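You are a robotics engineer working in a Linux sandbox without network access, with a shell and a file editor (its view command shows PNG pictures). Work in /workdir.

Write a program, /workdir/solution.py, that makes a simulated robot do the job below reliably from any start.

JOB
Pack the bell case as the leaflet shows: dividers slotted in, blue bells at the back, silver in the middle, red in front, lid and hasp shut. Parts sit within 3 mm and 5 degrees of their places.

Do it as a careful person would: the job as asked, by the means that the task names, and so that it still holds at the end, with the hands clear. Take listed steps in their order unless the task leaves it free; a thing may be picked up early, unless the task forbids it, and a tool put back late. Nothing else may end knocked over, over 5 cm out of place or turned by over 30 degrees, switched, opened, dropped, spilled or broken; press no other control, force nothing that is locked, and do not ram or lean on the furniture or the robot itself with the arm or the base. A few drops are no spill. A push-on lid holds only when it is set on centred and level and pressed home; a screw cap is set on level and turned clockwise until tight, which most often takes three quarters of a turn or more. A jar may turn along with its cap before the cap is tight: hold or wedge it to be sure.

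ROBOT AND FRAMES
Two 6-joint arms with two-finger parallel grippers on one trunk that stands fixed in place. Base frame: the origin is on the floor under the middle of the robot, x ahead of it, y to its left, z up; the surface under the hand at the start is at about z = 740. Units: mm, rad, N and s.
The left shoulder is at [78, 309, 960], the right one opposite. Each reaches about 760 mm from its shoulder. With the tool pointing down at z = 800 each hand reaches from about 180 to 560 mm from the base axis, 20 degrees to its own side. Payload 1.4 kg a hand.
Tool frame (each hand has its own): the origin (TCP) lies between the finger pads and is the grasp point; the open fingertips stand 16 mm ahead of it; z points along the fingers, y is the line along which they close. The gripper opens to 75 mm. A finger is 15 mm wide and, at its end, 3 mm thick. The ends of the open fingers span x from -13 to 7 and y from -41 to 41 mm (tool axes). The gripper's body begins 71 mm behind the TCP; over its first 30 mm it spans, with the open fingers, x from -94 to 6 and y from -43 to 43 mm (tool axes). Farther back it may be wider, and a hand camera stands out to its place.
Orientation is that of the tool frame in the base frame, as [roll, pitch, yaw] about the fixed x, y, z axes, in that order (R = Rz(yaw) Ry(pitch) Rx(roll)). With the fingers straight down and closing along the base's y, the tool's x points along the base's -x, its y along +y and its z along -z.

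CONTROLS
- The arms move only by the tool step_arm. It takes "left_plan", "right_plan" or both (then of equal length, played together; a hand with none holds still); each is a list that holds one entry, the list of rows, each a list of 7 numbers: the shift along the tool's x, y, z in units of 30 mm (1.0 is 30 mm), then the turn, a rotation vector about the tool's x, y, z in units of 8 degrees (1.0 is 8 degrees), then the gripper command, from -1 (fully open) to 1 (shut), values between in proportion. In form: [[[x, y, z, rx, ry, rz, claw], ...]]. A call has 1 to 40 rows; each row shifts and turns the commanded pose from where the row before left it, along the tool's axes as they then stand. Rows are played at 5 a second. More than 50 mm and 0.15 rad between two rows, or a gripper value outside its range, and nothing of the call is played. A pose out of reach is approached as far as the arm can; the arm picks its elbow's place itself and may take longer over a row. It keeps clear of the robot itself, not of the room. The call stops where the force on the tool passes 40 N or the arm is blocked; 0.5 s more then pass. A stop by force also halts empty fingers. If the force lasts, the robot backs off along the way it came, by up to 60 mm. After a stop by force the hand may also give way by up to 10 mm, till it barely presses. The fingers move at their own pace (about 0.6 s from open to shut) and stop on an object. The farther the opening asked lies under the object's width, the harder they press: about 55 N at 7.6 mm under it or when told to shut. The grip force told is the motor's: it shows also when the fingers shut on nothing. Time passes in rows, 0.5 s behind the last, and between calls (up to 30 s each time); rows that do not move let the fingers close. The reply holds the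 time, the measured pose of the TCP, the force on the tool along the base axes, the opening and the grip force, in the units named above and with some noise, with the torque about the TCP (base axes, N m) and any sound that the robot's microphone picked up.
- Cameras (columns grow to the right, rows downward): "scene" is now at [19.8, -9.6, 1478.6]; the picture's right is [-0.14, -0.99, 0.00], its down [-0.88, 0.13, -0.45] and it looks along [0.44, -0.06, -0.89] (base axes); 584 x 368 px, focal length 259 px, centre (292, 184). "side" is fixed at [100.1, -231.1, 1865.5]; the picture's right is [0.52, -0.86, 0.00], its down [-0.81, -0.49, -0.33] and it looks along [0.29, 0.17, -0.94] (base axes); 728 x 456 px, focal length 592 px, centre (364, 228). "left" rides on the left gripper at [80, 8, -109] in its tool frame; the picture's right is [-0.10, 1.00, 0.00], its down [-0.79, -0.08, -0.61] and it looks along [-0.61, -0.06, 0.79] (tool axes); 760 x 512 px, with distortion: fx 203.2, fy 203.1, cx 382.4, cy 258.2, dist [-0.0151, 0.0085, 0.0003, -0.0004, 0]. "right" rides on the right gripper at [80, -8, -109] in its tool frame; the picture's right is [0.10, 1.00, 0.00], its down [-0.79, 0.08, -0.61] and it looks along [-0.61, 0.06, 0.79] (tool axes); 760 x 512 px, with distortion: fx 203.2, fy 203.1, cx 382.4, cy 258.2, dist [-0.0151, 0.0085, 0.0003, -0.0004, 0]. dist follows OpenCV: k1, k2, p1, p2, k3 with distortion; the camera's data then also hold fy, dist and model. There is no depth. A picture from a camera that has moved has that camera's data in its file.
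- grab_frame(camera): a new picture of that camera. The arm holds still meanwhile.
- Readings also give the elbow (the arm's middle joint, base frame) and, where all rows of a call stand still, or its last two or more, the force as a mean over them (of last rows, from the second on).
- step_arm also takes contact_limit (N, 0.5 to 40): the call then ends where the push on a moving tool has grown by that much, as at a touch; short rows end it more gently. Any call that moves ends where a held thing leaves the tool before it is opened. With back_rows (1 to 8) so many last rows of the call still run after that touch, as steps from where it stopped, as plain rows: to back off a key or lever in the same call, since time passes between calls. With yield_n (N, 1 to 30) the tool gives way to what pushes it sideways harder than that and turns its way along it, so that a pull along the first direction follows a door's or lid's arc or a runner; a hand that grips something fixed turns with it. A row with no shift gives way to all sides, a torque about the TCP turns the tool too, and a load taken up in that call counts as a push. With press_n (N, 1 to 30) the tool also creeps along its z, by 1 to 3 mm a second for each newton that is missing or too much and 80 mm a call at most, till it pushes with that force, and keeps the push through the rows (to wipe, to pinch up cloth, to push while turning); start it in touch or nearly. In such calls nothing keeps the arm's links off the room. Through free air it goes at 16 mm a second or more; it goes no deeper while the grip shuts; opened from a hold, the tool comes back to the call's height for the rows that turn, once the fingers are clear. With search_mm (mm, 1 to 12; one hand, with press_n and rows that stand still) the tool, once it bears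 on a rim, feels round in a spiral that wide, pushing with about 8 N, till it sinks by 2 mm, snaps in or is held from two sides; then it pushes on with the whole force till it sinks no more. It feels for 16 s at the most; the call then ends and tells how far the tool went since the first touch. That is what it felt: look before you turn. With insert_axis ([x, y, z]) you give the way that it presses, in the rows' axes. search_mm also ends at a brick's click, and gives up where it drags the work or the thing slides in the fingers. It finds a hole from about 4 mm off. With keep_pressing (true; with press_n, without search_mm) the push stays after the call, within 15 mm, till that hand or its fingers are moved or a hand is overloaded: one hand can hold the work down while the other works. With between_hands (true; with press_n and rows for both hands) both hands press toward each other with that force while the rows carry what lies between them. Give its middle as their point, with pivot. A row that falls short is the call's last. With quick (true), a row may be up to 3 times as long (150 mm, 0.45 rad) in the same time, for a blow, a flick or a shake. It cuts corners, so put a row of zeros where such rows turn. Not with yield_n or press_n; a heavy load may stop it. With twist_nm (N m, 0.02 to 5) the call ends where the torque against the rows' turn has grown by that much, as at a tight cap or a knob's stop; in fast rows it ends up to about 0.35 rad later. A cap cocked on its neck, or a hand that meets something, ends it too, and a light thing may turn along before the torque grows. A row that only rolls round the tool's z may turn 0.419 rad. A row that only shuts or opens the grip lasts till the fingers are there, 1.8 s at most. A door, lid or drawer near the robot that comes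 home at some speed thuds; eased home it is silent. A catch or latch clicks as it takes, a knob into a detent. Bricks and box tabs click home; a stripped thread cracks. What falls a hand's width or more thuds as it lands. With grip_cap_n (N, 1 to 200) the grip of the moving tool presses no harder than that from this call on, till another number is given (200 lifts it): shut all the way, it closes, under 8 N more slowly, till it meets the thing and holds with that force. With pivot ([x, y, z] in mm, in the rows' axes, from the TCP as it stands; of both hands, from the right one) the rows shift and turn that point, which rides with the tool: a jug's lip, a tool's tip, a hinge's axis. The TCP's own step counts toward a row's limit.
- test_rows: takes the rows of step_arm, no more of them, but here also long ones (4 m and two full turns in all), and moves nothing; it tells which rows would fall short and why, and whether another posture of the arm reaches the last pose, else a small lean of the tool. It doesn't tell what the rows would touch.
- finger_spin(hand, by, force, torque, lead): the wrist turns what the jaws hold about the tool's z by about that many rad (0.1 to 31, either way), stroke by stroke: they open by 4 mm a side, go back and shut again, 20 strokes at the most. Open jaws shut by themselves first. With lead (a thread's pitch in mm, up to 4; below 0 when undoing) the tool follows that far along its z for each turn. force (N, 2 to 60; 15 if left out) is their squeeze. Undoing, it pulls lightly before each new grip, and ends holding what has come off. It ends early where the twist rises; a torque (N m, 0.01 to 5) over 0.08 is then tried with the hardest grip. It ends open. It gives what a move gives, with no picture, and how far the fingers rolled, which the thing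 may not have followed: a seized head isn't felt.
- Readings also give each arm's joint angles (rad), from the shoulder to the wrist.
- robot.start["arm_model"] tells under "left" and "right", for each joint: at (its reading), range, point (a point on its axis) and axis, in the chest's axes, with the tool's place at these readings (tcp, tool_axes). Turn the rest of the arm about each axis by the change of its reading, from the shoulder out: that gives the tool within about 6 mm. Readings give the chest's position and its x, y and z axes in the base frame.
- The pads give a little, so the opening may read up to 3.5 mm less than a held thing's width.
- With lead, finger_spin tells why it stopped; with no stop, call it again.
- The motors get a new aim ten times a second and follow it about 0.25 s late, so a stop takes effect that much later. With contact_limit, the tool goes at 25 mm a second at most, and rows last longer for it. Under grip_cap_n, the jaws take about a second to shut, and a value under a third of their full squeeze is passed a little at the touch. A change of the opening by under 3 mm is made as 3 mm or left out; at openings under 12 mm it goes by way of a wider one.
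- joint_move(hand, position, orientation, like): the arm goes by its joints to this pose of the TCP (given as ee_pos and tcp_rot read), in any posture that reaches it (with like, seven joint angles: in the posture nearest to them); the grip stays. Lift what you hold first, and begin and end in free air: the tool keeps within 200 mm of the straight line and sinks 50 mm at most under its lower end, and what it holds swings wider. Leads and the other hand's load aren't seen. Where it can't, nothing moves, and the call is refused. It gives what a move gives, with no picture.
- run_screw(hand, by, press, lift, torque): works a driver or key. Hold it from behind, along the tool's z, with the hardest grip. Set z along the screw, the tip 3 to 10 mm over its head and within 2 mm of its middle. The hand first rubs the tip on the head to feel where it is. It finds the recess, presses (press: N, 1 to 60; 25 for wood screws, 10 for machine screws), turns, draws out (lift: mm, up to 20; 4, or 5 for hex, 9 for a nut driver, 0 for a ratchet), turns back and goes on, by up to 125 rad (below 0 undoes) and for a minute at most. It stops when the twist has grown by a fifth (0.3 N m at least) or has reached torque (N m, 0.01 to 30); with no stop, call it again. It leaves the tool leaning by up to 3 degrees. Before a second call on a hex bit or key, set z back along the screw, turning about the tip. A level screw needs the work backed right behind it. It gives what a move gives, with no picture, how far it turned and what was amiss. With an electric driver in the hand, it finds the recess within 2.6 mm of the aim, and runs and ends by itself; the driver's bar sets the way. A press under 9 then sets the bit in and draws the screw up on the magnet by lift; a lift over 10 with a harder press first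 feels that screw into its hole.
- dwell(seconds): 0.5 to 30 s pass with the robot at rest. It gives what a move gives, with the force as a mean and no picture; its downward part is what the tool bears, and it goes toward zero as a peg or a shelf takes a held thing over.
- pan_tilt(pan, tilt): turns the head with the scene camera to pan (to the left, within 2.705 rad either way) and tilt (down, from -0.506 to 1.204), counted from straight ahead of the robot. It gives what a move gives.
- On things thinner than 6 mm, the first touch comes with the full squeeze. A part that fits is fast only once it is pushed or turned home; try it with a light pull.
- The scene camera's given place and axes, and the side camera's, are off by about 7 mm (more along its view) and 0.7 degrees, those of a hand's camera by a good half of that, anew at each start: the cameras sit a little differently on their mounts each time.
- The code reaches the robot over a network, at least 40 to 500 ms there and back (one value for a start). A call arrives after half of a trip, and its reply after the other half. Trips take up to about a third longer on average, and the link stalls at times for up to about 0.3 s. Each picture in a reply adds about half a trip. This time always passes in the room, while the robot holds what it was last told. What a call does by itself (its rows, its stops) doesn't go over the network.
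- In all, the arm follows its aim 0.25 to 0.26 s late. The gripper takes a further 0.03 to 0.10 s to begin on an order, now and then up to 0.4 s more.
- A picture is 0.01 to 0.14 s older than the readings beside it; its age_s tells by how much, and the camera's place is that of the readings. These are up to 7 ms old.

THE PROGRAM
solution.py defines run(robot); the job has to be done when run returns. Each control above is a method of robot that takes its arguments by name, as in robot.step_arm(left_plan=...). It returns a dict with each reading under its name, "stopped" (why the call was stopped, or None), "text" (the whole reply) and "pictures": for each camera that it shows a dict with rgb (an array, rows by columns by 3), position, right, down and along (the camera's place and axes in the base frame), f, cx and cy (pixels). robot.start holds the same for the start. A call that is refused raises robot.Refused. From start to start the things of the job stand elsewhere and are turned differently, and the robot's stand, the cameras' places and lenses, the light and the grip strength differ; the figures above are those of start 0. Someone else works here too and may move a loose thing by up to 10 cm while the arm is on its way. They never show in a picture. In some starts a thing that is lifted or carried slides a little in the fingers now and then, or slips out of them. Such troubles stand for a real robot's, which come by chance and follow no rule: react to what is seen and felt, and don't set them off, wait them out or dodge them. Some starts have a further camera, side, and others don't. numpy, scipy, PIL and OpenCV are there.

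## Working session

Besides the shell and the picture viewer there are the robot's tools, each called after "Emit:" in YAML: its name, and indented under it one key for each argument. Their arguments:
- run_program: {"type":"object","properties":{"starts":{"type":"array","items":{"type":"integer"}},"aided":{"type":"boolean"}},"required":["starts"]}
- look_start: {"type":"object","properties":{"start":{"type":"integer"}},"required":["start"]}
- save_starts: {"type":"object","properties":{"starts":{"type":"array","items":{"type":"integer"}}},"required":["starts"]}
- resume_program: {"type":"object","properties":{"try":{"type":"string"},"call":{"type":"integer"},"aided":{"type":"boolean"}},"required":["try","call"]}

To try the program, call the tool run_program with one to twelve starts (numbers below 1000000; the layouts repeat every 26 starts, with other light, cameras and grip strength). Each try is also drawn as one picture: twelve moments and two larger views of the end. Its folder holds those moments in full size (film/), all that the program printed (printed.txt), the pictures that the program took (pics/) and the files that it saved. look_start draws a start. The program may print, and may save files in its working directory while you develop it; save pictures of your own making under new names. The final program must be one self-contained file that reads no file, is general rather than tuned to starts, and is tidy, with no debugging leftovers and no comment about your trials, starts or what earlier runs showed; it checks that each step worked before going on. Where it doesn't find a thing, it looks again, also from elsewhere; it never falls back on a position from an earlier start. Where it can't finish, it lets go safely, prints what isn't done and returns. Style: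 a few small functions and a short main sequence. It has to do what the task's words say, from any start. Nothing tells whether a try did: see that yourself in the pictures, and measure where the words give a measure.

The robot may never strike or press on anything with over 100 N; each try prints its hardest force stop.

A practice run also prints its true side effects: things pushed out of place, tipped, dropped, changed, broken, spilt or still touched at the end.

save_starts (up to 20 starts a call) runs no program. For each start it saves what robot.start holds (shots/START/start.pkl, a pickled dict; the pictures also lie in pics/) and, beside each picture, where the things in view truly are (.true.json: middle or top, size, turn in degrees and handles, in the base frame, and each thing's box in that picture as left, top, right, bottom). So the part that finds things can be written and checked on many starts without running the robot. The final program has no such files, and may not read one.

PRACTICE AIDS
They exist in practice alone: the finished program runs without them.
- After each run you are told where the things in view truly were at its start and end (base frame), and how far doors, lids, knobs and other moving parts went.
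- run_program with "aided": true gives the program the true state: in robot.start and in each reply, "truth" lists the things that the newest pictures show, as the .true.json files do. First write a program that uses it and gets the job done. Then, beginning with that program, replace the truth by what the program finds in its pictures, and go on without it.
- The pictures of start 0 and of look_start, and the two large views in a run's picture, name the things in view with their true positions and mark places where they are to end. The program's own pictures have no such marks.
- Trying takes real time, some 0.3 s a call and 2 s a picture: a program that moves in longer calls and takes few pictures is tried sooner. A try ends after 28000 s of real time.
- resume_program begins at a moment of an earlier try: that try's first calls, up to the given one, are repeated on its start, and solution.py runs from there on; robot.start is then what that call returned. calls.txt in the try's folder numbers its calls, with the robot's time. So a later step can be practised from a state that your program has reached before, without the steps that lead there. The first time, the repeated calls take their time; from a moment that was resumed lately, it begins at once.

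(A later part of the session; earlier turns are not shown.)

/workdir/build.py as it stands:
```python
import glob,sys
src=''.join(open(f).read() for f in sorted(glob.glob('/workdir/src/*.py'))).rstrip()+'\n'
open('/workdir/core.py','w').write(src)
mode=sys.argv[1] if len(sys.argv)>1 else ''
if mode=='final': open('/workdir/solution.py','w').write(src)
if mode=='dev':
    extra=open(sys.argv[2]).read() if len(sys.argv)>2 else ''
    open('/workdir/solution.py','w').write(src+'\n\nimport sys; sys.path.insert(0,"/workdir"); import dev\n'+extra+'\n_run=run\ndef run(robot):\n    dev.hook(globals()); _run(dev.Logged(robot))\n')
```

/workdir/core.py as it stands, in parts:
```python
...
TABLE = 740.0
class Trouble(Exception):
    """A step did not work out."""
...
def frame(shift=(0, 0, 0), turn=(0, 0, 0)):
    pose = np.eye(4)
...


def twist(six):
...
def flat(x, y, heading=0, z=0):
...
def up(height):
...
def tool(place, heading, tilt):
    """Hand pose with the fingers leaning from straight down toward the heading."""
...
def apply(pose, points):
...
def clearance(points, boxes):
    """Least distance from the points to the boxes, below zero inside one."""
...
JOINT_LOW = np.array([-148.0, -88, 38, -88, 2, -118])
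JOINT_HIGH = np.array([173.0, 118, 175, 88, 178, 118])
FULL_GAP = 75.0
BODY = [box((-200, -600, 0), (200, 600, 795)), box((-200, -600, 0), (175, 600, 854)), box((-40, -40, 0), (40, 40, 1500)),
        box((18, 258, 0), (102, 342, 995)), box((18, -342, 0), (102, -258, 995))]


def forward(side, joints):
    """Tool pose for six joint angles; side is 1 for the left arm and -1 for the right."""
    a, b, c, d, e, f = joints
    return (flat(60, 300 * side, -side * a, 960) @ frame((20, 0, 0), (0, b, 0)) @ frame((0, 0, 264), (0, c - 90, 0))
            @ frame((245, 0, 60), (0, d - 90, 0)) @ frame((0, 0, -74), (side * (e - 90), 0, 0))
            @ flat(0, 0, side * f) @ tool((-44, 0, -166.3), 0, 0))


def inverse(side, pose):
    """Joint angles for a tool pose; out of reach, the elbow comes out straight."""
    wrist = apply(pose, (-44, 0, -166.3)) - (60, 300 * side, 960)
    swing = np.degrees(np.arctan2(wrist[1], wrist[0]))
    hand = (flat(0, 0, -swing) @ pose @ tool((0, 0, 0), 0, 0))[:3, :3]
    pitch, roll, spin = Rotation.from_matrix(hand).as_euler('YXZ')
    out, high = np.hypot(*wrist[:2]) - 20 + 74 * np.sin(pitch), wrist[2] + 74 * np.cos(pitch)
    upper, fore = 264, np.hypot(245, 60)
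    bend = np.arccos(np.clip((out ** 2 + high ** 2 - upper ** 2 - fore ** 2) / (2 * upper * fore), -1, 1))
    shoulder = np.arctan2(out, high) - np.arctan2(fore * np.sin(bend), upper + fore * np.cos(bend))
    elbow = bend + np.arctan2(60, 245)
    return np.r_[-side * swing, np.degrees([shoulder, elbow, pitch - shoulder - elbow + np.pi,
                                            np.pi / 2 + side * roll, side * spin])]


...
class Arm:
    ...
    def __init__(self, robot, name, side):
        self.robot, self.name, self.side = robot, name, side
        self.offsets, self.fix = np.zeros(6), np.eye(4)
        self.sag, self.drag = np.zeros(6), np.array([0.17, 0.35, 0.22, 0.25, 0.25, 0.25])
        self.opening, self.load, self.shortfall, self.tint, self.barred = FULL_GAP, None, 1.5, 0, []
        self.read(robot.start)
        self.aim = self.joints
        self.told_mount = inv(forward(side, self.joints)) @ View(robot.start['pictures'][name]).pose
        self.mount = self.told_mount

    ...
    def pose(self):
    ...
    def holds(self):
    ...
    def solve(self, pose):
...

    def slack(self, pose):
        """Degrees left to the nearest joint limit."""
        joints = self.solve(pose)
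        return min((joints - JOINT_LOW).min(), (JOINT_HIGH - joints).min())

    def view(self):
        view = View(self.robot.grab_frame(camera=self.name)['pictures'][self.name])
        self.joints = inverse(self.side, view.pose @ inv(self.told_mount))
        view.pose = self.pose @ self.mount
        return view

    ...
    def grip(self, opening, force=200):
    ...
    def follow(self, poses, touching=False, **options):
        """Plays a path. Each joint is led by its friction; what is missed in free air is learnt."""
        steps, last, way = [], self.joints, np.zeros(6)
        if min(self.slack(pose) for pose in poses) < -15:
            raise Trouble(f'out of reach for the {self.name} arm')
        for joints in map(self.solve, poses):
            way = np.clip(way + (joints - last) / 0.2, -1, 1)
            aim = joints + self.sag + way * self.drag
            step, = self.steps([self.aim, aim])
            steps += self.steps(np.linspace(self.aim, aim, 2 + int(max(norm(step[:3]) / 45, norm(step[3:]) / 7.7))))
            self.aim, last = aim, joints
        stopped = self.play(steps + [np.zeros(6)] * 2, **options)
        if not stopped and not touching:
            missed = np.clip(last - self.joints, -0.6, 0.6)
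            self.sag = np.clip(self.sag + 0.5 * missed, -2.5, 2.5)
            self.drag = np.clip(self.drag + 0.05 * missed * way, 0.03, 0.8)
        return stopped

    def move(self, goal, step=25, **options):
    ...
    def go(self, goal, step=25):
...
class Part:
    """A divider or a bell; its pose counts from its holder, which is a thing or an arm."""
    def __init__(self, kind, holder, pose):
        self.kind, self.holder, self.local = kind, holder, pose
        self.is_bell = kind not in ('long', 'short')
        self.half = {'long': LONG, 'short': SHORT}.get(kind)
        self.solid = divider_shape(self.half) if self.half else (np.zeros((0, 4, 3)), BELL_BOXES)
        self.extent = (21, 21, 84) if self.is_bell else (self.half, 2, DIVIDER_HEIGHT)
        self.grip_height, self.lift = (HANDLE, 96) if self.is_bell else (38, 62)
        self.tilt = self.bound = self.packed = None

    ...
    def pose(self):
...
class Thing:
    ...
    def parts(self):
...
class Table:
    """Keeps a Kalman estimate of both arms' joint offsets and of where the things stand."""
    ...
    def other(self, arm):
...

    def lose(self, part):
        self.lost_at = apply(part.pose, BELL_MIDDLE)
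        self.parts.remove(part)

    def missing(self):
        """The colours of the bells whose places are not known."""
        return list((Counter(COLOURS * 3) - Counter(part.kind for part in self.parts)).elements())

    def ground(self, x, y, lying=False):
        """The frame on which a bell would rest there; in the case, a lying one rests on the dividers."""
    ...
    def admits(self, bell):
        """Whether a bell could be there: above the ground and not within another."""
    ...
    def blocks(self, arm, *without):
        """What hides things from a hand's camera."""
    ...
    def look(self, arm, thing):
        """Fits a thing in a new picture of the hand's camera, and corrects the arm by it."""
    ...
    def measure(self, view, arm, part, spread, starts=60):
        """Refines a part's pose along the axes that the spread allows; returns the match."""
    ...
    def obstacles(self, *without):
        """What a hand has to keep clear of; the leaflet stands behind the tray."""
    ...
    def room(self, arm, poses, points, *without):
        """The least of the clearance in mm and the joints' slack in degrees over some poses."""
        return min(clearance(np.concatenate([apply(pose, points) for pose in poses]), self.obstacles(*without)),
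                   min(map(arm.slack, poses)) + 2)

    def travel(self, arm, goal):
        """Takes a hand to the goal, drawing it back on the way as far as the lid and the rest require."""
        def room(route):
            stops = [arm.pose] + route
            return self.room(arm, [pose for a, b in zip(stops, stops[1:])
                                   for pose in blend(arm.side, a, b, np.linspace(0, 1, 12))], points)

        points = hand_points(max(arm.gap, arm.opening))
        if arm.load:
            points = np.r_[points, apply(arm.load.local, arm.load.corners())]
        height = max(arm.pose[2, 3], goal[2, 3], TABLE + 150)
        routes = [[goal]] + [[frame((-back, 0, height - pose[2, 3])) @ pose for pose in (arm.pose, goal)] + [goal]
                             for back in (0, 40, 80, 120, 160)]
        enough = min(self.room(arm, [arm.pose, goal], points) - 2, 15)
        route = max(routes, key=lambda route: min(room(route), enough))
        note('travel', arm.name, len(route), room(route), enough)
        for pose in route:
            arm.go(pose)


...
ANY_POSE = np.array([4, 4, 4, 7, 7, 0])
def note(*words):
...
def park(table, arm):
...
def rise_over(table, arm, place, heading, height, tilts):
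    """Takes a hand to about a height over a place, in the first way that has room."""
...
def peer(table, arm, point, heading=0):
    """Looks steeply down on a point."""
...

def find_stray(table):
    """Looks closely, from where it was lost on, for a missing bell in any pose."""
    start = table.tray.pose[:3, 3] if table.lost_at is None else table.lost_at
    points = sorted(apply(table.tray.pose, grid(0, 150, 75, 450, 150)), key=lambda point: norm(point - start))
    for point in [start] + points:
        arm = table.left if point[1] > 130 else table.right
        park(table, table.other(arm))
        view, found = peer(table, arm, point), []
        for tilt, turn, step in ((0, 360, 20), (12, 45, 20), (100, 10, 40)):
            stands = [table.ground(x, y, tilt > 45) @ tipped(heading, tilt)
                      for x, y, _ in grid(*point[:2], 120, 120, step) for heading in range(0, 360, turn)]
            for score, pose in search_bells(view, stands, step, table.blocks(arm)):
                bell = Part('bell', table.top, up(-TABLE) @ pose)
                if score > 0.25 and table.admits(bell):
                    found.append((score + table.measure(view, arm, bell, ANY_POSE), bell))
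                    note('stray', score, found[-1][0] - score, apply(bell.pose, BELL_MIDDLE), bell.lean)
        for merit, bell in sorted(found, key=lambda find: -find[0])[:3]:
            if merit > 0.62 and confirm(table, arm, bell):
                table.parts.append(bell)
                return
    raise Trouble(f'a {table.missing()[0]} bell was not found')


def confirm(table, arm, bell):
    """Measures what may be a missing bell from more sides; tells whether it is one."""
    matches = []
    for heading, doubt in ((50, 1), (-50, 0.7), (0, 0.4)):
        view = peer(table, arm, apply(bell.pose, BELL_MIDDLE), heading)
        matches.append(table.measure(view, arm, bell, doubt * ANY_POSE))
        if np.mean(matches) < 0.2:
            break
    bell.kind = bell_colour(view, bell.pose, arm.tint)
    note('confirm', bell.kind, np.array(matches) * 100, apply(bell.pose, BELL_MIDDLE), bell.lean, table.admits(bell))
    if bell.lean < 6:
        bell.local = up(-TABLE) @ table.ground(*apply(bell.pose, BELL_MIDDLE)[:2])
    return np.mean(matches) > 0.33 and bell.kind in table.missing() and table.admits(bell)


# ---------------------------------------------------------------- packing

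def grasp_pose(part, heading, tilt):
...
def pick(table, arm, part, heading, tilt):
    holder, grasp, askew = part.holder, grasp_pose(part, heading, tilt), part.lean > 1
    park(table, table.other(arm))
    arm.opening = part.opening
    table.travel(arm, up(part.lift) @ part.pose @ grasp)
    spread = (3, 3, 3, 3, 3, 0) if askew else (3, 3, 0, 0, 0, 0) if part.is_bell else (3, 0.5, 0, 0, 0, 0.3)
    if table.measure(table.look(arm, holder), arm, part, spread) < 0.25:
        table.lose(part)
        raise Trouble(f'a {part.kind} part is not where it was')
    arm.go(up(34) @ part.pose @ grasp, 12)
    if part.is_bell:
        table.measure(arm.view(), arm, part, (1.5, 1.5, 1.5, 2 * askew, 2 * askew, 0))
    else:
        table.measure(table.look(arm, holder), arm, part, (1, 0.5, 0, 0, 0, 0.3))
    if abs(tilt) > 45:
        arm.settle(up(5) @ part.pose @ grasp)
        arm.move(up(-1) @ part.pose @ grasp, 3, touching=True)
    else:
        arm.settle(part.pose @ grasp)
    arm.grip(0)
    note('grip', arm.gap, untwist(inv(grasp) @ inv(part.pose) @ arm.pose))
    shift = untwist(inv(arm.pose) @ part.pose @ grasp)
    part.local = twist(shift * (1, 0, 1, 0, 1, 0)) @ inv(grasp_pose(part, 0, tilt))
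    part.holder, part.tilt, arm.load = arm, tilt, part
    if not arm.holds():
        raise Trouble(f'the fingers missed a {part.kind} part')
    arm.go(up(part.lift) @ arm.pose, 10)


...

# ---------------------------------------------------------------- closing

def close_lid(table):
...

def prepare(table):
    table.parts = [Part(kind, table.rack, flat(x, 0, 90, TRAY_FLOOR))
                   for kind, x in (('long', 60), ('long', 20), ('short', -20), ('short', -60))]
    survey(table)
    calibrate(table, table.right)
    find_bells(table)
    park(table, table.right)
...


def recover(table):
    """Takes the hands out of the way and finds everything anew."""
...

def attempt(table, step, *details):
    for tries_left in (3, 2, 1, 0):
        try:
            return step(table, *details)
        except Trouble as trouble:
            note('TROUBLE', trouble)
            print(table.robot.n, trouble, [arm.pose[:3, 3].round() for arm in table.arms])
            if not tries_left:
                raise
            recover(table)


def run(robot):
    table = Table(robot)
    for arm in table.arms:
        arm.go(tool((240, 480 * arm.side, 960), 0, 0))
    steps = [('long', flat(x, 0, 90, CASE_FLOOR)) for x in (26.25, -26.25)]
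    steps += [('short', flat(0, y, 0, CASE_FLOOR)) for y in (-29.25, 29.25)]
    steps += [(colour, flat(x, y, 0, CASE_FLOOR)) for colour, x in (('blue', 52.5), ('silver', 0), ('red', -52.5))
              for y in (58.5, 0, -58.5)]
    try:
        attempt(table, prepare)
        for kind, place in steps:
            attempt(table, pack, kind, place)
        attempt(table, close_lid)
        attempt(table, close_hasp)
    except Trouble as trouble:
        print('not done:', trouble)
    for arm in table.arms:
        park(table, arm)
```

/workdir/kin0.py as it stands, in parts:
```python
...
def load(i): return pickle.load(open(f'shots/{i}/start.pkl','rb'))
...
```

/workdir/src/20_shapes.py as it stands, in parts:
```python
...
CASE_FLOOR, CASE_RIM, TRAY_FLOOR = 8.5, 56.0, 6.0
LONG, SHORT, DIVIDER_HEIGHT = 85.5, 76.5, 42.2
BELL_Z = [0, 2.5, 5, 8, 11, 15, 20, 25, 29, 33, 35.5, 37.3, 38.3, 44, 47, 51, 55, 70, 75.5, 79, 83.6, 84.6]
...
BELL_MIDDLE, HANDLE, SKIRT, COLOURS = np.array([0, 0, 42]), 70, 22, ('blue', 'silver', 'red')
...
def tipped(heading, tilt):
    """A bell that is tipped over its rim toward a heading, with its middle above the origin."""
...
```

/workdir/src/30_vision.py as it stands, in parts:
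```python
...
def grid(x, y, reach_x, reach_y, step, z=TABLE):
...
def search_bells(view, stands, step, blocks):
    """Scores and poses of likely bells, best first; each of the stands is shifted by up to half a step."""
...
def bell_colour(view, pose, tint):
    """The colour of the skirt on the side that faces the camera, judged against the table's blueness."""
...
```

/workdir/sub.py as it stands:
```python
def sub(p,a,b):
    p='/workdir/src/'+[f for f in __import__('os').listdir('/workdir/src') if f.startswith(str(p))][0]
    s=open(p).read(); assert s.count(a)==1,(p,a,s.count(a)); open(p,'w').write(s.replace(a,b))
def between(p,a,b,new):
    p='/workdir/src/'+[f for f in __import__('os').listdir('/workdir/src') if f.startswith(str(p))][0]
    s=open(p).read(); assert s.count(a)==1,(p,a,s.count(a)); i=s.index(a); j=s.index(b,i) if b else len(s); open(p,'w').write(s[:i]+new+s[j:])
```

```bash
cd /workdir && python3 slips.py 'runs/01*' 'runs/02[0-5]*' 2>&1 | tail -30 | cut -c1-220
```

```text
runs/012_start0 154 grip call 153 right grip at [ 387. -150.  817.] stop at [ 390. -149.  899.] dt 2.6 rows 12 stopped in row 8 (right hand): the held thing left the tool; the comma False
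runs/015_start0 240 grip call 239 right grip at [ 352. -188.  814.] stop at [ 347. -189.  927.] dt 2.5 rows 12 stopped in row 11 (right hand): the held thing left the tool; the comm False
runs/015_start24 181 grip call 180 right grip at [419. -72. 818.] stop at [417. -71. 892.] dt 2.7 rows 12 stopped in row 7 (right hand): the held thing left the tool; the comma False
runs/019_start5 257 grip call 256 left grip at [478. 129. 830.] stop at [478. 130. 924.] dt 2.9 rows 12 stopped in row 10 (left hand): the held thing left the tool; the comma False
runs/020_start21 675 grip call 674 right grip at [ 348. -246.  814.] stop at [ 352. -246.  864.] dt 1.8 rows 12 stopped in row 6 (right hand): the held thing left the tool; the comma False
runs/022_start9 288 grip call 287 right grip at [ 461. -134.  818.] stop at [ 460. -136.  890.] dt 2.0 rows 12 stopped in row 7 (right hand): the held thing left the tool; the comma False
runs/022_start9 310 grip call 309 right grip at [ 459. -134.  818.] stop at [ 459. -135.  906.] dt 2.7 rows 12 stopped in row 9 (right hand): the held thing left the tool; the comma False
runs/022_start9 378 grip call 370 left grip at [308. -73. 822.] stop at [429. 203. 822.] dt 14.0 rows 6 stopped in row 6 (left hand): the held thing left the tool; the comman False
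```

```bash
cd /workdir && cat > e1.py <<'E'
from sub import *
between(40,'def forward(side, joints):','def inverse(','''def wrist_pose(side, joints):
    """The frame in which the wrist's motor is fixed; side is 1 for the left arm and -1 for the right."""
    a, b, c, d = joints[:4]
    return (flat(60, 300 * side, -side * a, 960) @ frame((20, 0, 0), (0, b, 0)) @ frame((0, 0, 264), (0, c - 90, 0))
            @ frame((245, 0, 60), (0, d - 90, 0)) @ up(-74))


def forward(side, joints):
    """Tool pose for six joint angles."""
    return (wrist_pose(side, joints) @ frame(turn=(side * (joints[4] - 90), 0, 0)) @ flat(0, 0, side * joints[5])
            @ tool((-44, 0, -166.3), 0, 0))


''')
sub(40,"FULL_GAP = 75.0\n","FULL_GAP = 75.0\nWRIST_MOTOR = np.array(list(product((45, 70, 95), (-28, 0, 28), (-28,))))\n")
between(40,"    def slack(self, pose):","    def view(self):",'''    def slack(self, poses):
        """Degrees left to the nearest joint limit."""
        joints = np.array([self.solve(pose) for pose in poses])
        return min((joints - JOINT_LOW).min(), (JOINT_HIGH - joints).min())

''')
sub(40,"min(self.slack(pose) for pose in poses) < -15","self.slack(poses) < -15")
between(50,"        return min(clearance(np.concatenate([apply(pose, points) for pose in poses])","    def travel(",'''        points = [apply(pose, points) for pose in poses]
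        points += [apply(wrist_pose(arm.side, arm.solve(pose)), WRIST_MOTOR) for pose in poses]
        return min(clearance(np.concatenate(points), self.obstacles(*without)), arm.slack(poses) + 2)

''')
between(50,"        routes = [[goal]] +","        enough = min(",'''        rise, turned = up(height - arm.pose[2, 3]) @ arm.pose, frame(arm.pose[:3, 3] - goal[:3, 3]) @ goal
        routes = [[goal]] + [[frame((-back, 0, height - pose[2, 3])) @ pose for pose in (first, goal)] + [goal]
                             for first in (arm.pose, turned) for back in (0, 40, 80, 120, 160)]
''')
sub(50,"        rise, turned = up(height - arm.pose[2, 3]) @ arm.pose, frame(","        turned = frame(")
E
cp -r src src_ctx6; for n in 0 1 2 3 4 5 6 7 8 9 10 11 12; do echo $n; done >/dev/null; (python3 build.py; time python3 t5.py $(seq 0 12) > /tmp/a_old.txt & python3 t5.py $(seq 13 25) > /tmp/b_old.txt; wait); python3 e1.py && python3 build.py && (time python3 t5.py $(seq 0 12) > /tmp/a_new.txt & python3 t5.py $(seq 13 25) > /tmp/b_new.txt; wait); diff <(cat /tmp/a_old.txt /tmp/b_old.txt) <(cat /tmp/a_new.txt /tmp/b_new.txt) | head -30
```

```text
1,19c1,19
< 0 l40:22/12 r40:22/12 r40:18/6 r32:27/12 r24:27/13 r24:13/13 r24:30/11 r24:14/13 r24:19/13
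< 1 l40:22/12 l40:22/12 r40:15/12 l24:18/13 r40:16/12 r24:21/13 r40:14/12 r32:14/12 r24:24/13
< 2 r40:22/12 r40:19/12 l40:12/9 r24:21/12 r24:30/13 r24:16/13 r24:30/13 r24:21/13 r24:17/13
< 3 l40:19/12 l40:22/12 r40:22/12 l24:26/13 r32:17/11 r24:30/13 r40:22/10 r32:16/11 r24:21/13
< 4 l40:19/12 l40:22/12 >r24:17/21 l40:22/11 l24:17/13 l32:19/12 >r24:16/30 l32:19/12 l24:27/13 l32:11/12 r40:30/12
< 5 l40:19/12 l40:22/12 >r24:16/28 l40:17/6 l24:17/13 l32:13/12 r40:22/12 r40:25/10 r32:14/12 r24:30/11
< 6 l40:18/12 r40:22/12 r40:22/12 r32:27/12 r24:27/13 r24:16/13 r24:30/11 r24:16/13 r24:30/13
< 7 l40:22/12 l40:22/12 >r24:15/17 l40:22/9 r40:22/12 r32:18/12 r24:22/12 r40:25/12 r24:16/13 r24:15/13
< 8 l40:22/12 r40:22/12 r40:22/12 r32:27/11 r24:28/13 r24:15/13 r32:27/12 r24:30/13 r24:12/13
< 9 l40:19/12 l40:22/12 r40:22/11 l24:16/13 r40:22/12 r32:27/12 r40:26/12 r32:16/12 r24:21/13
< 10 r40:22/12 r40:22/12 r40:22/12 r32:27/12 r24:30/13 r24:16/13 r24:30/11 r24:30/13 r24:16/13
< 11 l40:22/12 r40:16/12 r40:14/12 r40:22/12 r24:14/12 r24:27/13 r32:30/11 r24:14/13 r24:20/13
< 12 l40:18/12 l40:22/12 >r24:16/18 l40:18/6 l24:16/13 l40:22/12 r40:22/12 l24:12/13 r40:30/12 r32:18/12
< 13 l40:18/12 r40:21/9 r40:22/12 r40:22/11 r32:22/12 r24:23/13 r32:27/12 r24:15/13 r24:30/13
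< 14 r40:22/12 r40:19/12 r40:22/12 r24:18/11 r24:30/13 r24:16/13 r24:30/11 r24:15/13 r24:19/13
< 15 l40:19/12 l40:18/12 r40:16/10 r40:22/11 r32:18/12 r24:30/13 r32:27/11 r24:17/13 r24:21/13
< 16 r40:14/9 r40:19/12 r40:15/12 r32:27/12 r32:22/12 r24:27/13 r24:30/11 r24:16/13 r24:21/13
< 17 l40:17/12 l40:22/12 r40:22/9 l24:16/13 r40:22/11 r32:27/12 l24:12/13 r32:30/11 r24:13/13
< 18 l40:22/12 >r24:17/15 l40:17/12 r40:21/9 r40:22/10 r40:22/12 r32:27/12 r32:27/12 r24:16/13 r24:30/13
---
> 0 l40:22/12 r40:18/12 r40:10/6 r32:27/12 r24:27/13 r32:21/12 r24:30/11 r24:19/13 r32:15/12
> 1 l40:13/12 l40:22/12 r40:15/12 l24:18/13 r40:16/12 r24:21/13 r40:14/12 r32:14/12 r24:24/13
> 2 r40:19/12 r40:22/12 r40:9/9 r24:21/12 r24:30/13 r32:16/12 r24:30/13 r24:21/13 r32:18/12
> 3 l40:19/12 l40:22/12 r40:16/12 l24:26/13 r32:17/11 r24:30/13 r40:22/10 r32:18/11 r24:21/13
> 4 l40:19/12 l40:22/12 >r32:16/21 l40:22/9 l24:17/13 l32:19/12 >r32:18/27 l32:19/12 l24:27/13 l32:11/12 r40:30/12
> 5 l40:19/12 l40:22/12 >r32:16/22 l40:17/6 l24:17/13 l32:13/12 r40:22/12 r40:25/10 r32:14/12 r24:30/11
> 6 l40:18/12 r40:22/12 r40:10/12 r32:27/12 r24:27/13 r32:22/12 r24:30/11 r24:30/13 r32:18/12
> 7 l40:15/12 l40:22/12 >r24:15/17 l40:22/9 r40:22/12 r32:18/12 r24:22/12 r40:25/12 r24:15/13 r32:18/12
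> 8 l40:22/12 r40:22/12 r40:9/12 r32:27/11 r24:28/13 r32:21/12 r32:27/12 r24:30/13 r32:18/12
real	1m51.813s
user	1m51.031s
sys	0m0.048s

real	2m36.955s
user	2m35.996s
sys	0m0.064s
```

```bash
cd /workdir && cat > e2.py <<'E'
from sub import *
between(50,"    def lose(self, part):","    def missing(",'''    def lose(self, part):
        """Forgets where a bell is; a divider that left the hand is next sought where it was taken."""
        if part.is_bell:
            self.lost_at = apply(part.pose, BELL_MIDDLE)
            self.parts.remove(part)
        elif part.holder in self.arms:
            part.holder, part.local = part.origin

''')
sub(50,"self.tilt = self.bound = self.packed = None","self.tilt = self.origin = self.bound = self.packed = None")
sub(60,"    part.local = twist(shift * (1, 0, 1, 0, 1, 0))","    part.origin, arm.took_at = (holder, part.local), arm.pose\n    part.local = twist(shift * (1, 0, 1, 0, 1, 0))")
sub(40,"        self.opening, self.load, self.shortfall, self.tint, self.barred = FULL_GAP, None, 1.5, 0, []\n",
"        self.opening, self.load, self.took_at = FULL_GAP, None, None\n        self.shortfall, self.tint, self.barred = 1.5, 0, []\n")
between(60,"def find_stray(table):","# ---------------------------------------------------------------- packing",'''def find_stray(table):
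    """Looks closely, from where it was lost on, for a missing bell in any pose."""
    start = table.tray.pose[:3, 3] if table.lost_at is None else table.lost_at
    points = sorted(apply(table.tray.pose, grid(0, 150, 75, 450, 150)), key=lambda point: norm(point - start))
    best_match, best = 0.24, None
    for point in [start] + points:
        arm = table.left if point[1] > 130 else table.right
        park(table, table.other(arm))
        for bell in suspects(table, arm, point):
            match = confirm(table, arm, bell)
            if match > best_match:
                best_match, best = match, bell
            if best_match > 0.36:
                return best
    if best is None:
        raise Trouble(f'a {table.missing()[0]} bell was not found')
    return best


def suspects(table, arm, point):
    """The likeliest unknown bells around a point: upright, leaning or lying."""
    view, found = peer(table, arm, point), []
    for tilt, turn, step in ((0, 360, 20), (12, 45, 20), (100, 10, 40)):
        stands = [table.ground(x, y, tilt > 45) @ tipped(heading, tilt)
                  for x, y, _ in grid(*point[:2], 120, 120, step) for heading in range(0, 360, turn)]
        for score, pose in search_bells(view, stands, step, table.blocks(arm)):
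            bell = Part('bell', table.top, up(-TABLE) @ pose)
            if score > 0.25 and table.admits(bell):
                found.append((score + table.measure(view, arm, bell, ANY_POSE), bell))
                note('stray', score, found[-1][0] - score, apply(bell.pose, BELL_MIDDLE), bell.lean)
    return [bell for merit, bell in sorted(found, key=lambda find: -find[0])[:3] if merit > 0.58]


def confirm(table, arm, bell):
    """Measures what may be a missing bell from more sides; returns how well it matches one."""
    matches = []
    for heading, doubt in ((50, 1), (-50, 0.7), (0, 0.4)):
        view = peer(table, arm, apply(bell.pose, BELL_MIDDLE), heading)
        matches.append(table.measure(view, arm, bell, doubt * ANY_POSE))
        if np.mean(matches) < 0.2:
            break
    bell.kind = bell_colour(view, bell.pose, arm.tint)
    note('confirm', bell.kind, np.array(matches) * 100, apply(bell.pose, BELL_MIDDLE), bell.lean, table.admits(bell))
    if bell.lean < 6:
        bell.local = up(-TABLE) @ table.ground(*apply(bell.pose, BELL_MIDDLE)[:2])
    cluttered = min(norm(apply(bell.pose, BELL_MIDDLE)[:2] - thing.pose[:2, 3]) for thing in (table.case, table.rack)) < 120
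    return (np.mean(matches) - 0.06 * cluttered) * (bell.kind in table.missing() and table.admits(bell))


''')
sub(60,"            find_stray(table)\n","            table.parts.append(find_stray(table))\n")
sub(60,'''# ---------------------------------------------------------------- closing
''','''def review(table):
    """Measures the packed bells once more, and packs anew those that have shifted."""
    for y in CELL_Y:
        for bell in [part for part in table.parts if part.is_bell and part.bound[1][1, 3] == y]:
            place, arm = bell.bound[1], table.left if table.case.pose[1, 3] + y > 0 else table.right
            park(table, table.other(arm))
            rise_over(table, arm, table.case.pose @ flat(30, y), 0, 150, (10, 25, 40))
            match = table.measure(table.look(arm, table.case), arm, bell, (1.5, 1.5, 0, 0, 0, 0))
            note('review', bell.kind, arm.name, match, place[:2, 3], (bell.local - place)[:2, 3])


# ---------------------------------------------------------------- closing
''')
between(60,"def attempt(table, step",None,'''def attempt(table, step, *details):
    """Does a step, again after each trouble; tells whether it worked."""
    for troubles in range(6):
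        try:
            if troubles:
                recover(table)
            step(table, *details)
            return True
        except (Trouble, table.robot.Refused) as trouble:
            note('TROUBLE', trouble)
            print(table.robot.n, 'Trouble:', trouble)
    return False


def withdraw(table):
    """Puts back what a hand still holds, and takes both hands clear."""
    for arm in table.arms:
        if arm.holds():
            table.travel(arm, up(arm.load.lift) @ arm.took_at)
            arm.move(arm.took_at, 5, touching=True)
            arm.grip(arm.load.opening)
            arm.go(up(100) @ arm.pose, 12)
        park(table, arm)


def run(robot):
    table = Table(robot)
    steps = [('finding the things', prepare)]
    steps += [('a long divider', pack, 'long', flat(x, 0, 90, CASE_FLOOR)) for x in (26.25, -26.25)]
    steps += [('a short divider', pack, 'short', flat(0, y, 0, CASE_FLOOR)) for y in (-29.25, 29.25)]
    steps += [(f'a {colour} bell', pack, colour, flat(x, y, 0, CASE_FLOOR))
              for colour, x in zip(COLOURS, CELL_X) for y in CELL_Y]
    steps += [('checking the bells', review), ('the lid', close_lid), ('the hasp', close_hasp)]
    while steps and attempt(table, *steps[0][1:]):
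        steps.pop(0)
    attempt(table, withdraw)
    if steps:
        print('Not done:', ', '.join(step[0] for step in steps))
''')
sub(60,"def prepare(table):\n","def prepare(table):\n    for arm in table.arms:\n        arm.go(tool((240, 480 * arm.side, 960), 0, 0))\n")
sub(20,"LONG, SHORT, DIVIDER_HEIGHT =","CELL_X, CELL_Y = (52.5, 0, -52.5), (58.5, 0, -58.5)\nLONG, SHORT, DIVIDER_HEIGHT =")
E
python3 e2.py && python3 build.py dev && python3 -c "import core" && cat /tmp/a_new.txt /tmp/b_new.txt | grep -E "[:/](-?[0-5])[ /]" 
```

```text
(no output)
```

Emit:
run_program:
  starts: [0,9,10,13,17,19]
  aided: true

```text
start 0: the program ran to its end; ended at 801 s after 507 calls; force stops 0; side effects: none; picture: runs/029_start0/film.png
truly, at the start (base frame, mm): bell case middle [443.0, 59.0, 768.0], turned -86.0 degrees; long divider middle [447.0, 333.0, 767.0], turned -101.0 degrees; short divider middle [368.0, 349.0, 767.0], turned -101.0 degrees; long divider middle [407.0, 341.0, 767.0], turned -101.0 degrees; short divider middle [329.0, 357.0, 767.0], turned -101.0 degrees; blue souvenir bell middle [463.0, -222.0, 788.0], turned 93.0 degrees; blue souvenir bell middle [317.0, -305.0, 788.0], turned 93.0 degrees; blue souvenir bell middle [383.0, -151.0, 788.0], turned 93.0 degrees; silver souvenir bell middle [309.0, -156.0, 788.0], turned 93.0 degrees; silver souvenir bell middle [467.0, -297.0, 788.0], turned 93.0 degrees; silver souvenir bell middle [388.0, -226.0, 788.0], turned 93.0 degrees; red souvenir bell middle [403.0, -311.0, 788.0], turned -112.0 degrees; red souvenir bell middle [458.0, -147.0, 788.0], turned 93.0 degrees; red souvenir bell middle [313.0, -231.0, 788.0], turned 93.0 degrees; divider tray middle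 [388.0, 345.0, 753.0], turned -101.0 degrees; souvenir bell tray middle [388.0, -226.0, 747.0], turned -87.0 degrees
truly, at the end (base frame, mm): bell case middle [444.0, 59.0, 768.0], turned -86.0 degrees; long divider middle [474.0, 61.0, 769.0], turned 94.0 degrees; short divider middle [450.0, 30.0, 769.0], turned -176.0 degrees; long divider middle [422.0, 57.0, 769.0], turned 94.0 degrees; short divider middle [446.0, 88.0, 769.0], turned -176.0 degrees; blue souvenir bell middle [503.0, 6.0, 790.0], turned 121.0 degrees; blue souvenir bell middle [500.0, 62.0, 790.0], turned 157.0 degrees; blue souvenir bell middle [496.0, 122.0, 790.0], turned 129.0 degrees; silver souvenir bell middle [448.0, 61.0, 790.0], turned 85.0 degrees; silver souvenir bell middle [453.0, 0.0, 790.0], turned 86.0 degrees; silver souvenir bell middle [445.0, 118.0, 790.0], turned 109.0 degrees; red souvenir bell middle [397.0, 56.0, 790.0], turned -70.0 degrees; red souvenir bell middle [402.0, -2.0, 790.0], turned 121.0 degrees; red souvenir bell middle [392.0, 114.0, 790.0], turned 86.0 degrees; divider tray middle [386.0, 345.0, 753.0], turned -101.0 degrees; souvenir bell tray middle [388.0, -226.0, 747.0], turned -87.0 degrees
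truly, parts that move: bell case lid turns from 0 (shut) to 100 (open) degrees: 100 at the start, -0 to 100 on the way, -0 at the end; brass hasp turns from 0 (shut) to 100 (open) degrees: 80 at the start, -0 to 80.1 on the way, 0 at the end

start 9: the program ran to its end; ended at 176 s after 69 calls; force stops 0; side effects: none; picture: runs/029_start9/film.png
truly, at the start (base frame, mm): bell case middle [423.0, 152.0, 768.0], turned -89.0 degrees; long divider middle [459.0, 454.0, 767.0], turned -77.0 degrees; short divider middle [381.0, 436.0, 767.0], turned -77.0 degrees; long divider middle [420.0, 445.0, 767.0], turned -77.0 degrees; short divider middle [342.0, 427.0, 767.0], turned -77.0 degrees; blue souvenir bell middle [460.0, -140.0, 788.0], turned 90.0 degrees; blue souvenir bell middle [310.0, -215.0, 788.0], turned 90.0 degrees; blue souvenir bell middle [385.0, -65.0, 788.0], turned 90.0 degrees; silver souvenir bell middle [310.0, -65.0, 788.0], turned 90.0 degrees; silver souvenir bell middle [460.0, -215.0, 788.0], turned 90.0 degrees; silver souvenir bell middle [385.0, -140.0, 788.0], turned 90.0 degrees; red souvenir bell middle [385.0, -215.0, 788.0], turned 90.0 degrees; red souvenir bell middle [460.0, -65.0, 788.0], turned 90.0 degrees; red souvenir bell middle [310.0, -140.0, 788.0], turned 90.0 degrees; brass hasp middle [557.0, 154.0, 991.0], turned to 80.0 degrees (shut 0.0, open 100.0); bell case lid middle [561.0, 154.0, 877.0], turned to 100.0 degrees (shut 0.0, open 100.0)
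truly, at the end (base frame, mm): bell case middle [423.0, 152.0, 768.0], turned -89.0 degrees; long divider middle [458.0, 454.0, 767.0], turned -77.0 degrees; short divider middle [380.0, 436.0, 767.0], turned -77.0 degrees; long divider middle [419.0, 445.0, 767.0], turned -77.0 degrees; short divider middle [341.0, 427.0, 767.0], turned -77.0 degrees; blue souvenir bell middle [460.0, -140.0, 788.0], turned 90.0 degrees; blue souvenir bell middle [310.0, -215.0, 788.0], turned 90.0 degrees; blue souvenir bell middle [385.0, -65.0, 788.0], turned 90.0 degrees; silver souvenir bell middle [310.0, -65.0, 788.0], turned 90.0 degrees; silver souvenir bell middle [460.0, -215.0, 788.0], turned 90.0 degrees; silver souvenir bell middle [385.0, -140.0, 788.0], turned 90.0 degrees; red souvenir bell middle [385.0, -215.0, 788.0], turned 90.0 degrees; red souvenir bell middle [460.0, -65.0, 788.0], turned 90.0 degrees; red souvenir bell middle [310.0, -140.0, 788.0], turned 90.0 degrees; divider tray middle [400.0, 440.0, 753.0], turned -77.0 degrees; souvenir bell tray middle [385.0, -140.0, 747.0], turned -90.0 degrees
truly, parts that move: brass hasp turns from 0 (shut) to 100 (open) degrees: 80 at the start, 80 to 80.2 on the way, 80.2 at the end; bell case lid turns from 0 (shut) to 100 (open) degrees: 100 at the start, 100 to 100 on the way, 100 at the end
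32 Trouble: the left arm fell short
38 Trouble: the left arm fell short
44 Trouble: the left arm fell short
50 Trouble: the left arm fell short
56 Trouble: the left arm fell short
62 Trouble: the left arm fell short
Not done: a long divider, a long divider, a short divider, a short divider, a blue bell, a blue bell, a blue bell, a silver bell, a silver bell, a silver bell, a red bell, a red bell, a red bell, checking the bells, the lid, the hasp

start 10: the program ran to its end; ended at 98 s after 47 calls; force stops 0; side effects: none; picture: runs/029_start10/film.png
truly, at the start (base frame, mm): bell case middle [454.0, 16.0, 768.0], turned -82.0 degrees; long divider middle [518.0, 253.0, 767.0], turned -108.0 degrees; short divider middle [441.0, 277.0, 767.0], turned -108.0 degrees; long divider middle [480.0, 265.0, 767.0], turned -108.0 degrees; short divider middle [403.0, 289.0, 767.0], turned -108.0 degrees; blue souvenir bell middle [510.0, -290.0, 788.0], turned 90.0 degrees; blue souvenir bell middle [360.0, -365.0, 788.0], turned 90.0 degrees; blue souvenir bell middle [435.0, -215.0, 788.0], turned 90.0 degrees; silver souvenir bell middle [360.0, -215.0, 788.0], turned 90.0 degrees; silver souvenir bell middle [510.0, -365.0, 788.0], turned 90.0 degrees; silver souvenir bell middle [435.0, -290.0, 788.0], turned 90.0 degrees; red souvenir bell middle [435.0, -365.0, 788.0], turned 90.0 degrees; red souvenir bell middle [510.0, -215.0, 788.0], turned 90.0 degrees; red souvenir bell middle [360.0, -290.0, 788.0], turned 90.0 degrees; divider tray middle [460.0, 271.0, 753.0], turned -108.0 degrees; souvenir bell tray middle [435.0, -290.0, 747.0], turned -90.0 degrees
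truly, at the end (base frame, mm): bell case middle [455.0, 17.0, 768.0], turned -82.0 degrees; long divider middle [515.0, 251.0, 767.0], turned -107.0 degrees; short divider middle [440.0, 278.0, 767.0], turned -108.0 degrees; long divider middle [478.0, 266.0, 767.0], turned -108.0 degrees; short divider middle [402.0, 290.0, 767.0], turned -108.0 degrees; blue souvenir bell middle [510.0, -290.0, 788.0], turned 90.0 degrees; blue souvenir bell middle [360.0, -365.0, 788.0], turned 90.0 degrees; blue souvenir bell middle [435.0, -215.0, 788.0], turned 90.0 degrees; silver souvenir bell middle [360.0, -215.0, 788.0], turned 90.0 degrees; silver souvenir bell middle [510.0, -365.0, 788.0], turned 90.0 degrees; silver souvenir bell middle [435.0, -290.0, 788.0], turned 90.0 degrees; red souvenir bell middle [435.0, -365.0, 788.0], turned 90.0 degrees; red souvenir bell middle [510.0, -215.0, 788.0], turned 90.0 degrees; red souvenir bell middle [360.0, -290.0, 788.0], turned 90.0 degrees; souvenir bell tray middle [435.0, -290.0, 747.0], turned -90.0 degrees; divider tray middle [459.0, 272.0, 753.0], turned -108.0 degrees
truly, parts that move: bell case lid turns from 0 (shut) to 100 (open) degrees: 100 at the start, 100 to 100 on the way, 100 at the end; brass hasp turns from 0 (shut) to 100 (open) degrees: 80 at the start, 80 to 80 on the way, 80 at the end
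40 Trouble: the left arm fell short
40 Trouble: out of reach for the left arm
40 Trouble: out of reach for the left arm
40 Trouble: out of reach for the left arm
40 Trouble: out of reach for the left arm
40 Trouble: out of reach for the left arm
Not done: a long divider, a long divider, a short divider, a short divider, a blue bell, a blue bell, a blue bell, a silver bell, a silver bell, a silver bell, a red bell, a red bell, a red bell, checking the bells, the lid, the hasp

start 13: the program ran to its end; ended at 674 s after 384 calls; force stops 0; side effects: none; picture: runs/029_start13/film.png
truly, at the start (base frame, mm): bell case middle [477.0, 63.0, 768.0], turned -91.0 degrees; long divider middle [497.0, 312.0, 767.0], turned -119.0 degrees; short divider middle [427.0, 351.0, 767.0], turned -119.0 degrees; long divider middle [462.0, 331.0, 767.0], turned -119.0 degrees; short divider middle [392.0, 370.0, 767.0], turned -119.0 degrees; blue souvenir bell middle [510.0, -240.0, 788.0], turned 90.0 degrees; blue souvenir bell middle [360.0, -315.0, 788.0], turned 90.0 degrees; blue souvenir bell middle [435.0, -165.0, 788.0], turned 90.0 degrees; silver souvenir bell middle [360.0, -165.0, 788.0], turned 90.0 degrees; silver souvenir bell middle [510.0, -315.0, 788.0], turned 90.0 degrees; silver souvenir bell middle [435.0, -240.0, 788.0], turned 90.0 degrees; red souvenir bell middle [435.0, -315.0, 788.0], turned 90.0 degrees; red souvenir bell middle [506.0, -178.0, 788.0], turned 49.0 degrees; red souvenir bell middle [360.0, -240.0, 788.0], turned 90.0 degrees; brass hasp middle [611.0, 60.0, 991.0], turned to 80.0 degrees (shut 0.0, open 100.0); bell case lid middle [615.0, 60.0, 877.0], turned to 100.0 degrees (shut 0.0, open 100.0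)
truly, at the end (base frame, mm): bell case middle [477.0, 63.0, 768.0], turned -91.0 degrees; short divider middle [481.0, 34.0, 769.0], turned 178.0 degrees; long divider middle [455.0, 64.0, 769.0], turned 89.0 degrees; short divider middle [482.0, 92.0, 769.0], turned 178.0 degrees; blue souvenir bell middle [532.0, 3.0, 790.0], turned 63.0 degrees; blue souvenir bell middle [535.0, 61.0, 790.0], turned 112.0 degrees; blue souvenir bell middle [535.0, 121.0, 790.0], turned 124.0 degrees; silver souvenir bell middle [482.0, 65.0, 790.0], turned 104.0 degrees; silver souvenir bell middle [481.0, 5.0, 790.0], turned 124.0 degrees; silver souvenir bell middle [483.0, 122.0, 790.0], turned 113.0 degrees; red souvenir bell middle [429.0, 65.0, 790.0], turned 124.0 degrees; red souvenir bell middle [429.0, 7.0, 790.0], turned 74.0 degrees; red souvenir bell middle [430.0, 124.0, 790.0], turned 124.0 degrees; divider tray middle [441.0, 343.0, 753.0], turned -119.0 degrees; souvenir bell tray middle [435.0, -240.0, 747.0], turned -90.0 degrees
truly, parts that move: brass hasp turns from 0 (shut) to 100 (open) degrees: 80 at the start, -0 to 80.2 on the way, 0 at the end; bell case lid turns from 0 (shut) to 100 (open) degrees: 100 at the start, -0 to 100 on the way, -0 at the end

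start 17: the program ran to its end; ended at 89 s after 39 calls; force stops 0; side effects: none; picture: runs/029_start17/film.png
truly, at the start (base frame, mm): bell case middle [447.0, 153.0, 768.0], turned -90.0 degrees; long divider middle [508.0, 424.0, 767.0], turned -78.0 degrees; short divider middle [430.0, 407.0, 767.0], turned -78.0 degrees; long divider middle [469.0, 415.0, 767.0], turned -78.0 degrees; short divider middle [391.0, 399.0, 767.0], turned -78.0 degrees; blue souvenir bell middle [519.0, -141.0, 788.0], turned 87.0 degrees; blue souvenir bell middle [366.0, -209.0, 788.0], turned 87.0 degrees; blue souvenir bell middle [447.0, -63.0, 788.0], turned 87.0 degrees; silver souvenir bell middle [372.0, -59.0, 788.0], turned 87.0 degrees; silver souvenir bell middle [515.0, -216.0, 788.0], turned 87.0 degrees; silver souvenir bell middle [444.0, -138.0, 788.0], turned 87.0 degrees; red souvenir bell middle [441.0, -213.0, 788.0], turned 87.0 degrees; red souvenir bell middle [522.0, -66.0, 788.0], turned 87.0 degrees; red souvenir bell middle [369.0, -134.0, 788.0], turned 87.0 degrees; brass hasp middle [582.0, 154.0, 991.0], turned to 80.0 degrees (shut 0.0, open 100.0); bell case lid middle [585.0, 154.0, 877.0], turned to 100.0 degrees (shut 0.0, open 100.0)
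truly, at the end (base frame, mm): bell case middle [447.0, 153.0, 768.0], turned -90.0 degrees; long divider middle [508.0, 425.0, 767.0], turned -78.0 degrees; short divider middle [429.0, 407.0, 767.0], turned -78.0 degrees; long divider middle [469.0, 415.0, 767.0], turned -78.0 degrees; short divider middle [390.0, 399.0, 767.0], turned -78.0 degrees; blue souvenir bell middle [519.0, -141.0, 788.0], turned 87.0 degrees; blue souvenir bell middle [366.0, -209.0, 788.0], turned 87.0 degrees; blue souvenir bell middle [447.0, -63.0, 788.0], turned 87.0 degrees; silver souvenir bell middle [372.0, -59.0, 788.0], turned 87.0 degrees; silver souvenir bell middle [515.0, -216.0, 788.0], turned 87.0 degrees; silver souvenir bell middle [444.0, -138.0, 788.0], turned 87.0 degrees; red souvenir bell middle [441.0, -213.0, 788.0], turned 87.0 degrees; red souvenir bell middle [522.0, -66.0, 788.0], turned 87.0 degrees; red souvenir bell middle [369.0, -134.0, 788.0], turned 87.0 degrees; divider tray middle [449.0, 411.0, 753.0], turned -78.0 degrees; souvenir bell tray middle [444.0, -138.0, 747.0], turned -93.0 degrees
truly, parts that move: brass hasp turns from 0 (shut) to 100 (open) degrees: 80 at the start, 80 to 80 on the way, 80 at the end; bell case lid turns from 0 (shut) to 100 (open) degrees: 100 at the start, 100 to 100 on the way, 100 at the end
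29 Trouble: the left arm fell short
30 Trouble: the left arm fell short
31 Trouble: the left arm fell short
32 Trouble: the left arm fell short
33 Trouble: the left arm fell short
34 Trouble: the left arm fell short
Not done: a long divider, a long divider, a short divider, a short divider, a blue bell, a blue bell, a blue bell, a silver bell, a silver bell, a silver bell, a red bell, a red bell, a red bell, checking the bells, the lid, the hasp

start 19: the program ran to its end; ended at 61 s after 26 calls; force stops 0; side effects: none; picture: runs/029_start19/film.png
truly, at the start (base frame, mm): bell case middle [458.0, 164.0, 768.0], turned -94.0 degrees; long divider middle [521.0, 392.0, 767.0], turned -85.0 degrees; short divider middle [441.0, 385.0, 767.0], turned -85.0 degrees; long divider middle [481.0, 389.0, 767.0], turned -85.0 degrees; short divider middle [401.0, 382.0, 767.0], turned -85.0 degrees; blue souvenir bell middle [521.0, -124.0, 788.0], turned 173.0 degrees; blue souvenir bell middle [360.0, -215.0, 788.0], turned 90.0 degrees; blue souvenir bell middle [435.0, -65.0, 788.0], turned 90.0 degrees; silver souvenir bell middle [360.0, -65.0, 788.0], turned 90.0 degrees; silver souvenir bell middle [510.0, -215.0, 788.0], turned 90.0 degrees; silver souvenir bell middle [435.0, -140.0, 788.0], turned 90.0 degrees; red souvenir bell middle [448.0, -223.0, 788.0], turned -28.0 degrees; red souvenir bell middle [510.0, -65.0, 788.0], turned 90.0 degrees; red souvenir bell middle [360.0, -140.0, 788.0], turned 90.0 degrees; brass hasp middle [592.0, 154.0, 991.0], turned to 80.0 degrees (shut 0.0, open 100.0); bell case lid middle [596.0, 154.0, 877.0], turned to 100.0 degrees (shut 0.0, open 100.0)
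truly, at the end (base frame, mm): bell case middle [458.0, 164.0, 768.0], turned -94.0 degrees; long divider middle [521.0, 392.0, 767.0], turned -85.0 degrees; short divider middle [441.0, 385.0, 767.0], turned -85.0 degrees; long divider middle [481.0, 389.0, 767.0], turned -85.0 degrees; short divider middle [401.0, 382.0, 767.0], turned -85.0 degrees; blue souvenir bell middle [521.0, -124.0, 788.0], turned 173.0 degrees; blue souvenir bell middle [360.0, -215.0, 788.0], turned 90.0 degrees; blue souvenir bell middle [435.0, -65.0, 788.0], turned 90.0 degrees; silver souvenir bell middle [360.0, -65.0, 788.0], turned 90.0 degrees; silver souvenir bell middle [510.0, -215.0, 788.0], turned 90.0 degrees; silver souvenir bell middle [435.0, -140.0, 788.0], turned 90.0 degrees; red souvenir bell middle [448.0, -223.0, 788.0], turned -28.0 degrees; red souvenir bell middle [510.0, -65.0, 788.0], turned 90.0 degrees; red souvenir bell middle [360.0, -140.0, 788.0], turned 90.0 degrees; divider tray middle [461.0, 387.0, 753.0], turned -85.0 degrees; souvenir bell tray middle [435.0, -140.0, 747.0], turned -90.0 degrees
truly, parts that move: brass hasp turns from 0 (shut) to 100 (open) degrees: 80 at the start, 80 to 80 on the way, 80 at the end; bell case lid turns from 0 (shut) to 100 (open) degrees: 100 at the start, 100 to 100 on the way, 100 at the end
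20 Trouble: the left arm fell short
21 Trouble: out of reach for the left arm
22 Trouble: out of reach for the left arm
23 Trouble: out of reach for the left arm
24 Trouble: out of reach for the left arm
25 Trouble: out of reach for the left arm
Not done: a long divider, a long divider, a short divider, a short divider, a blue bell, a blue bell, a blue bell, a silver bell, a silver bell, a silver bell, a red bell, a red bell, a red bell, checking the bells, the lid, the hasp
```

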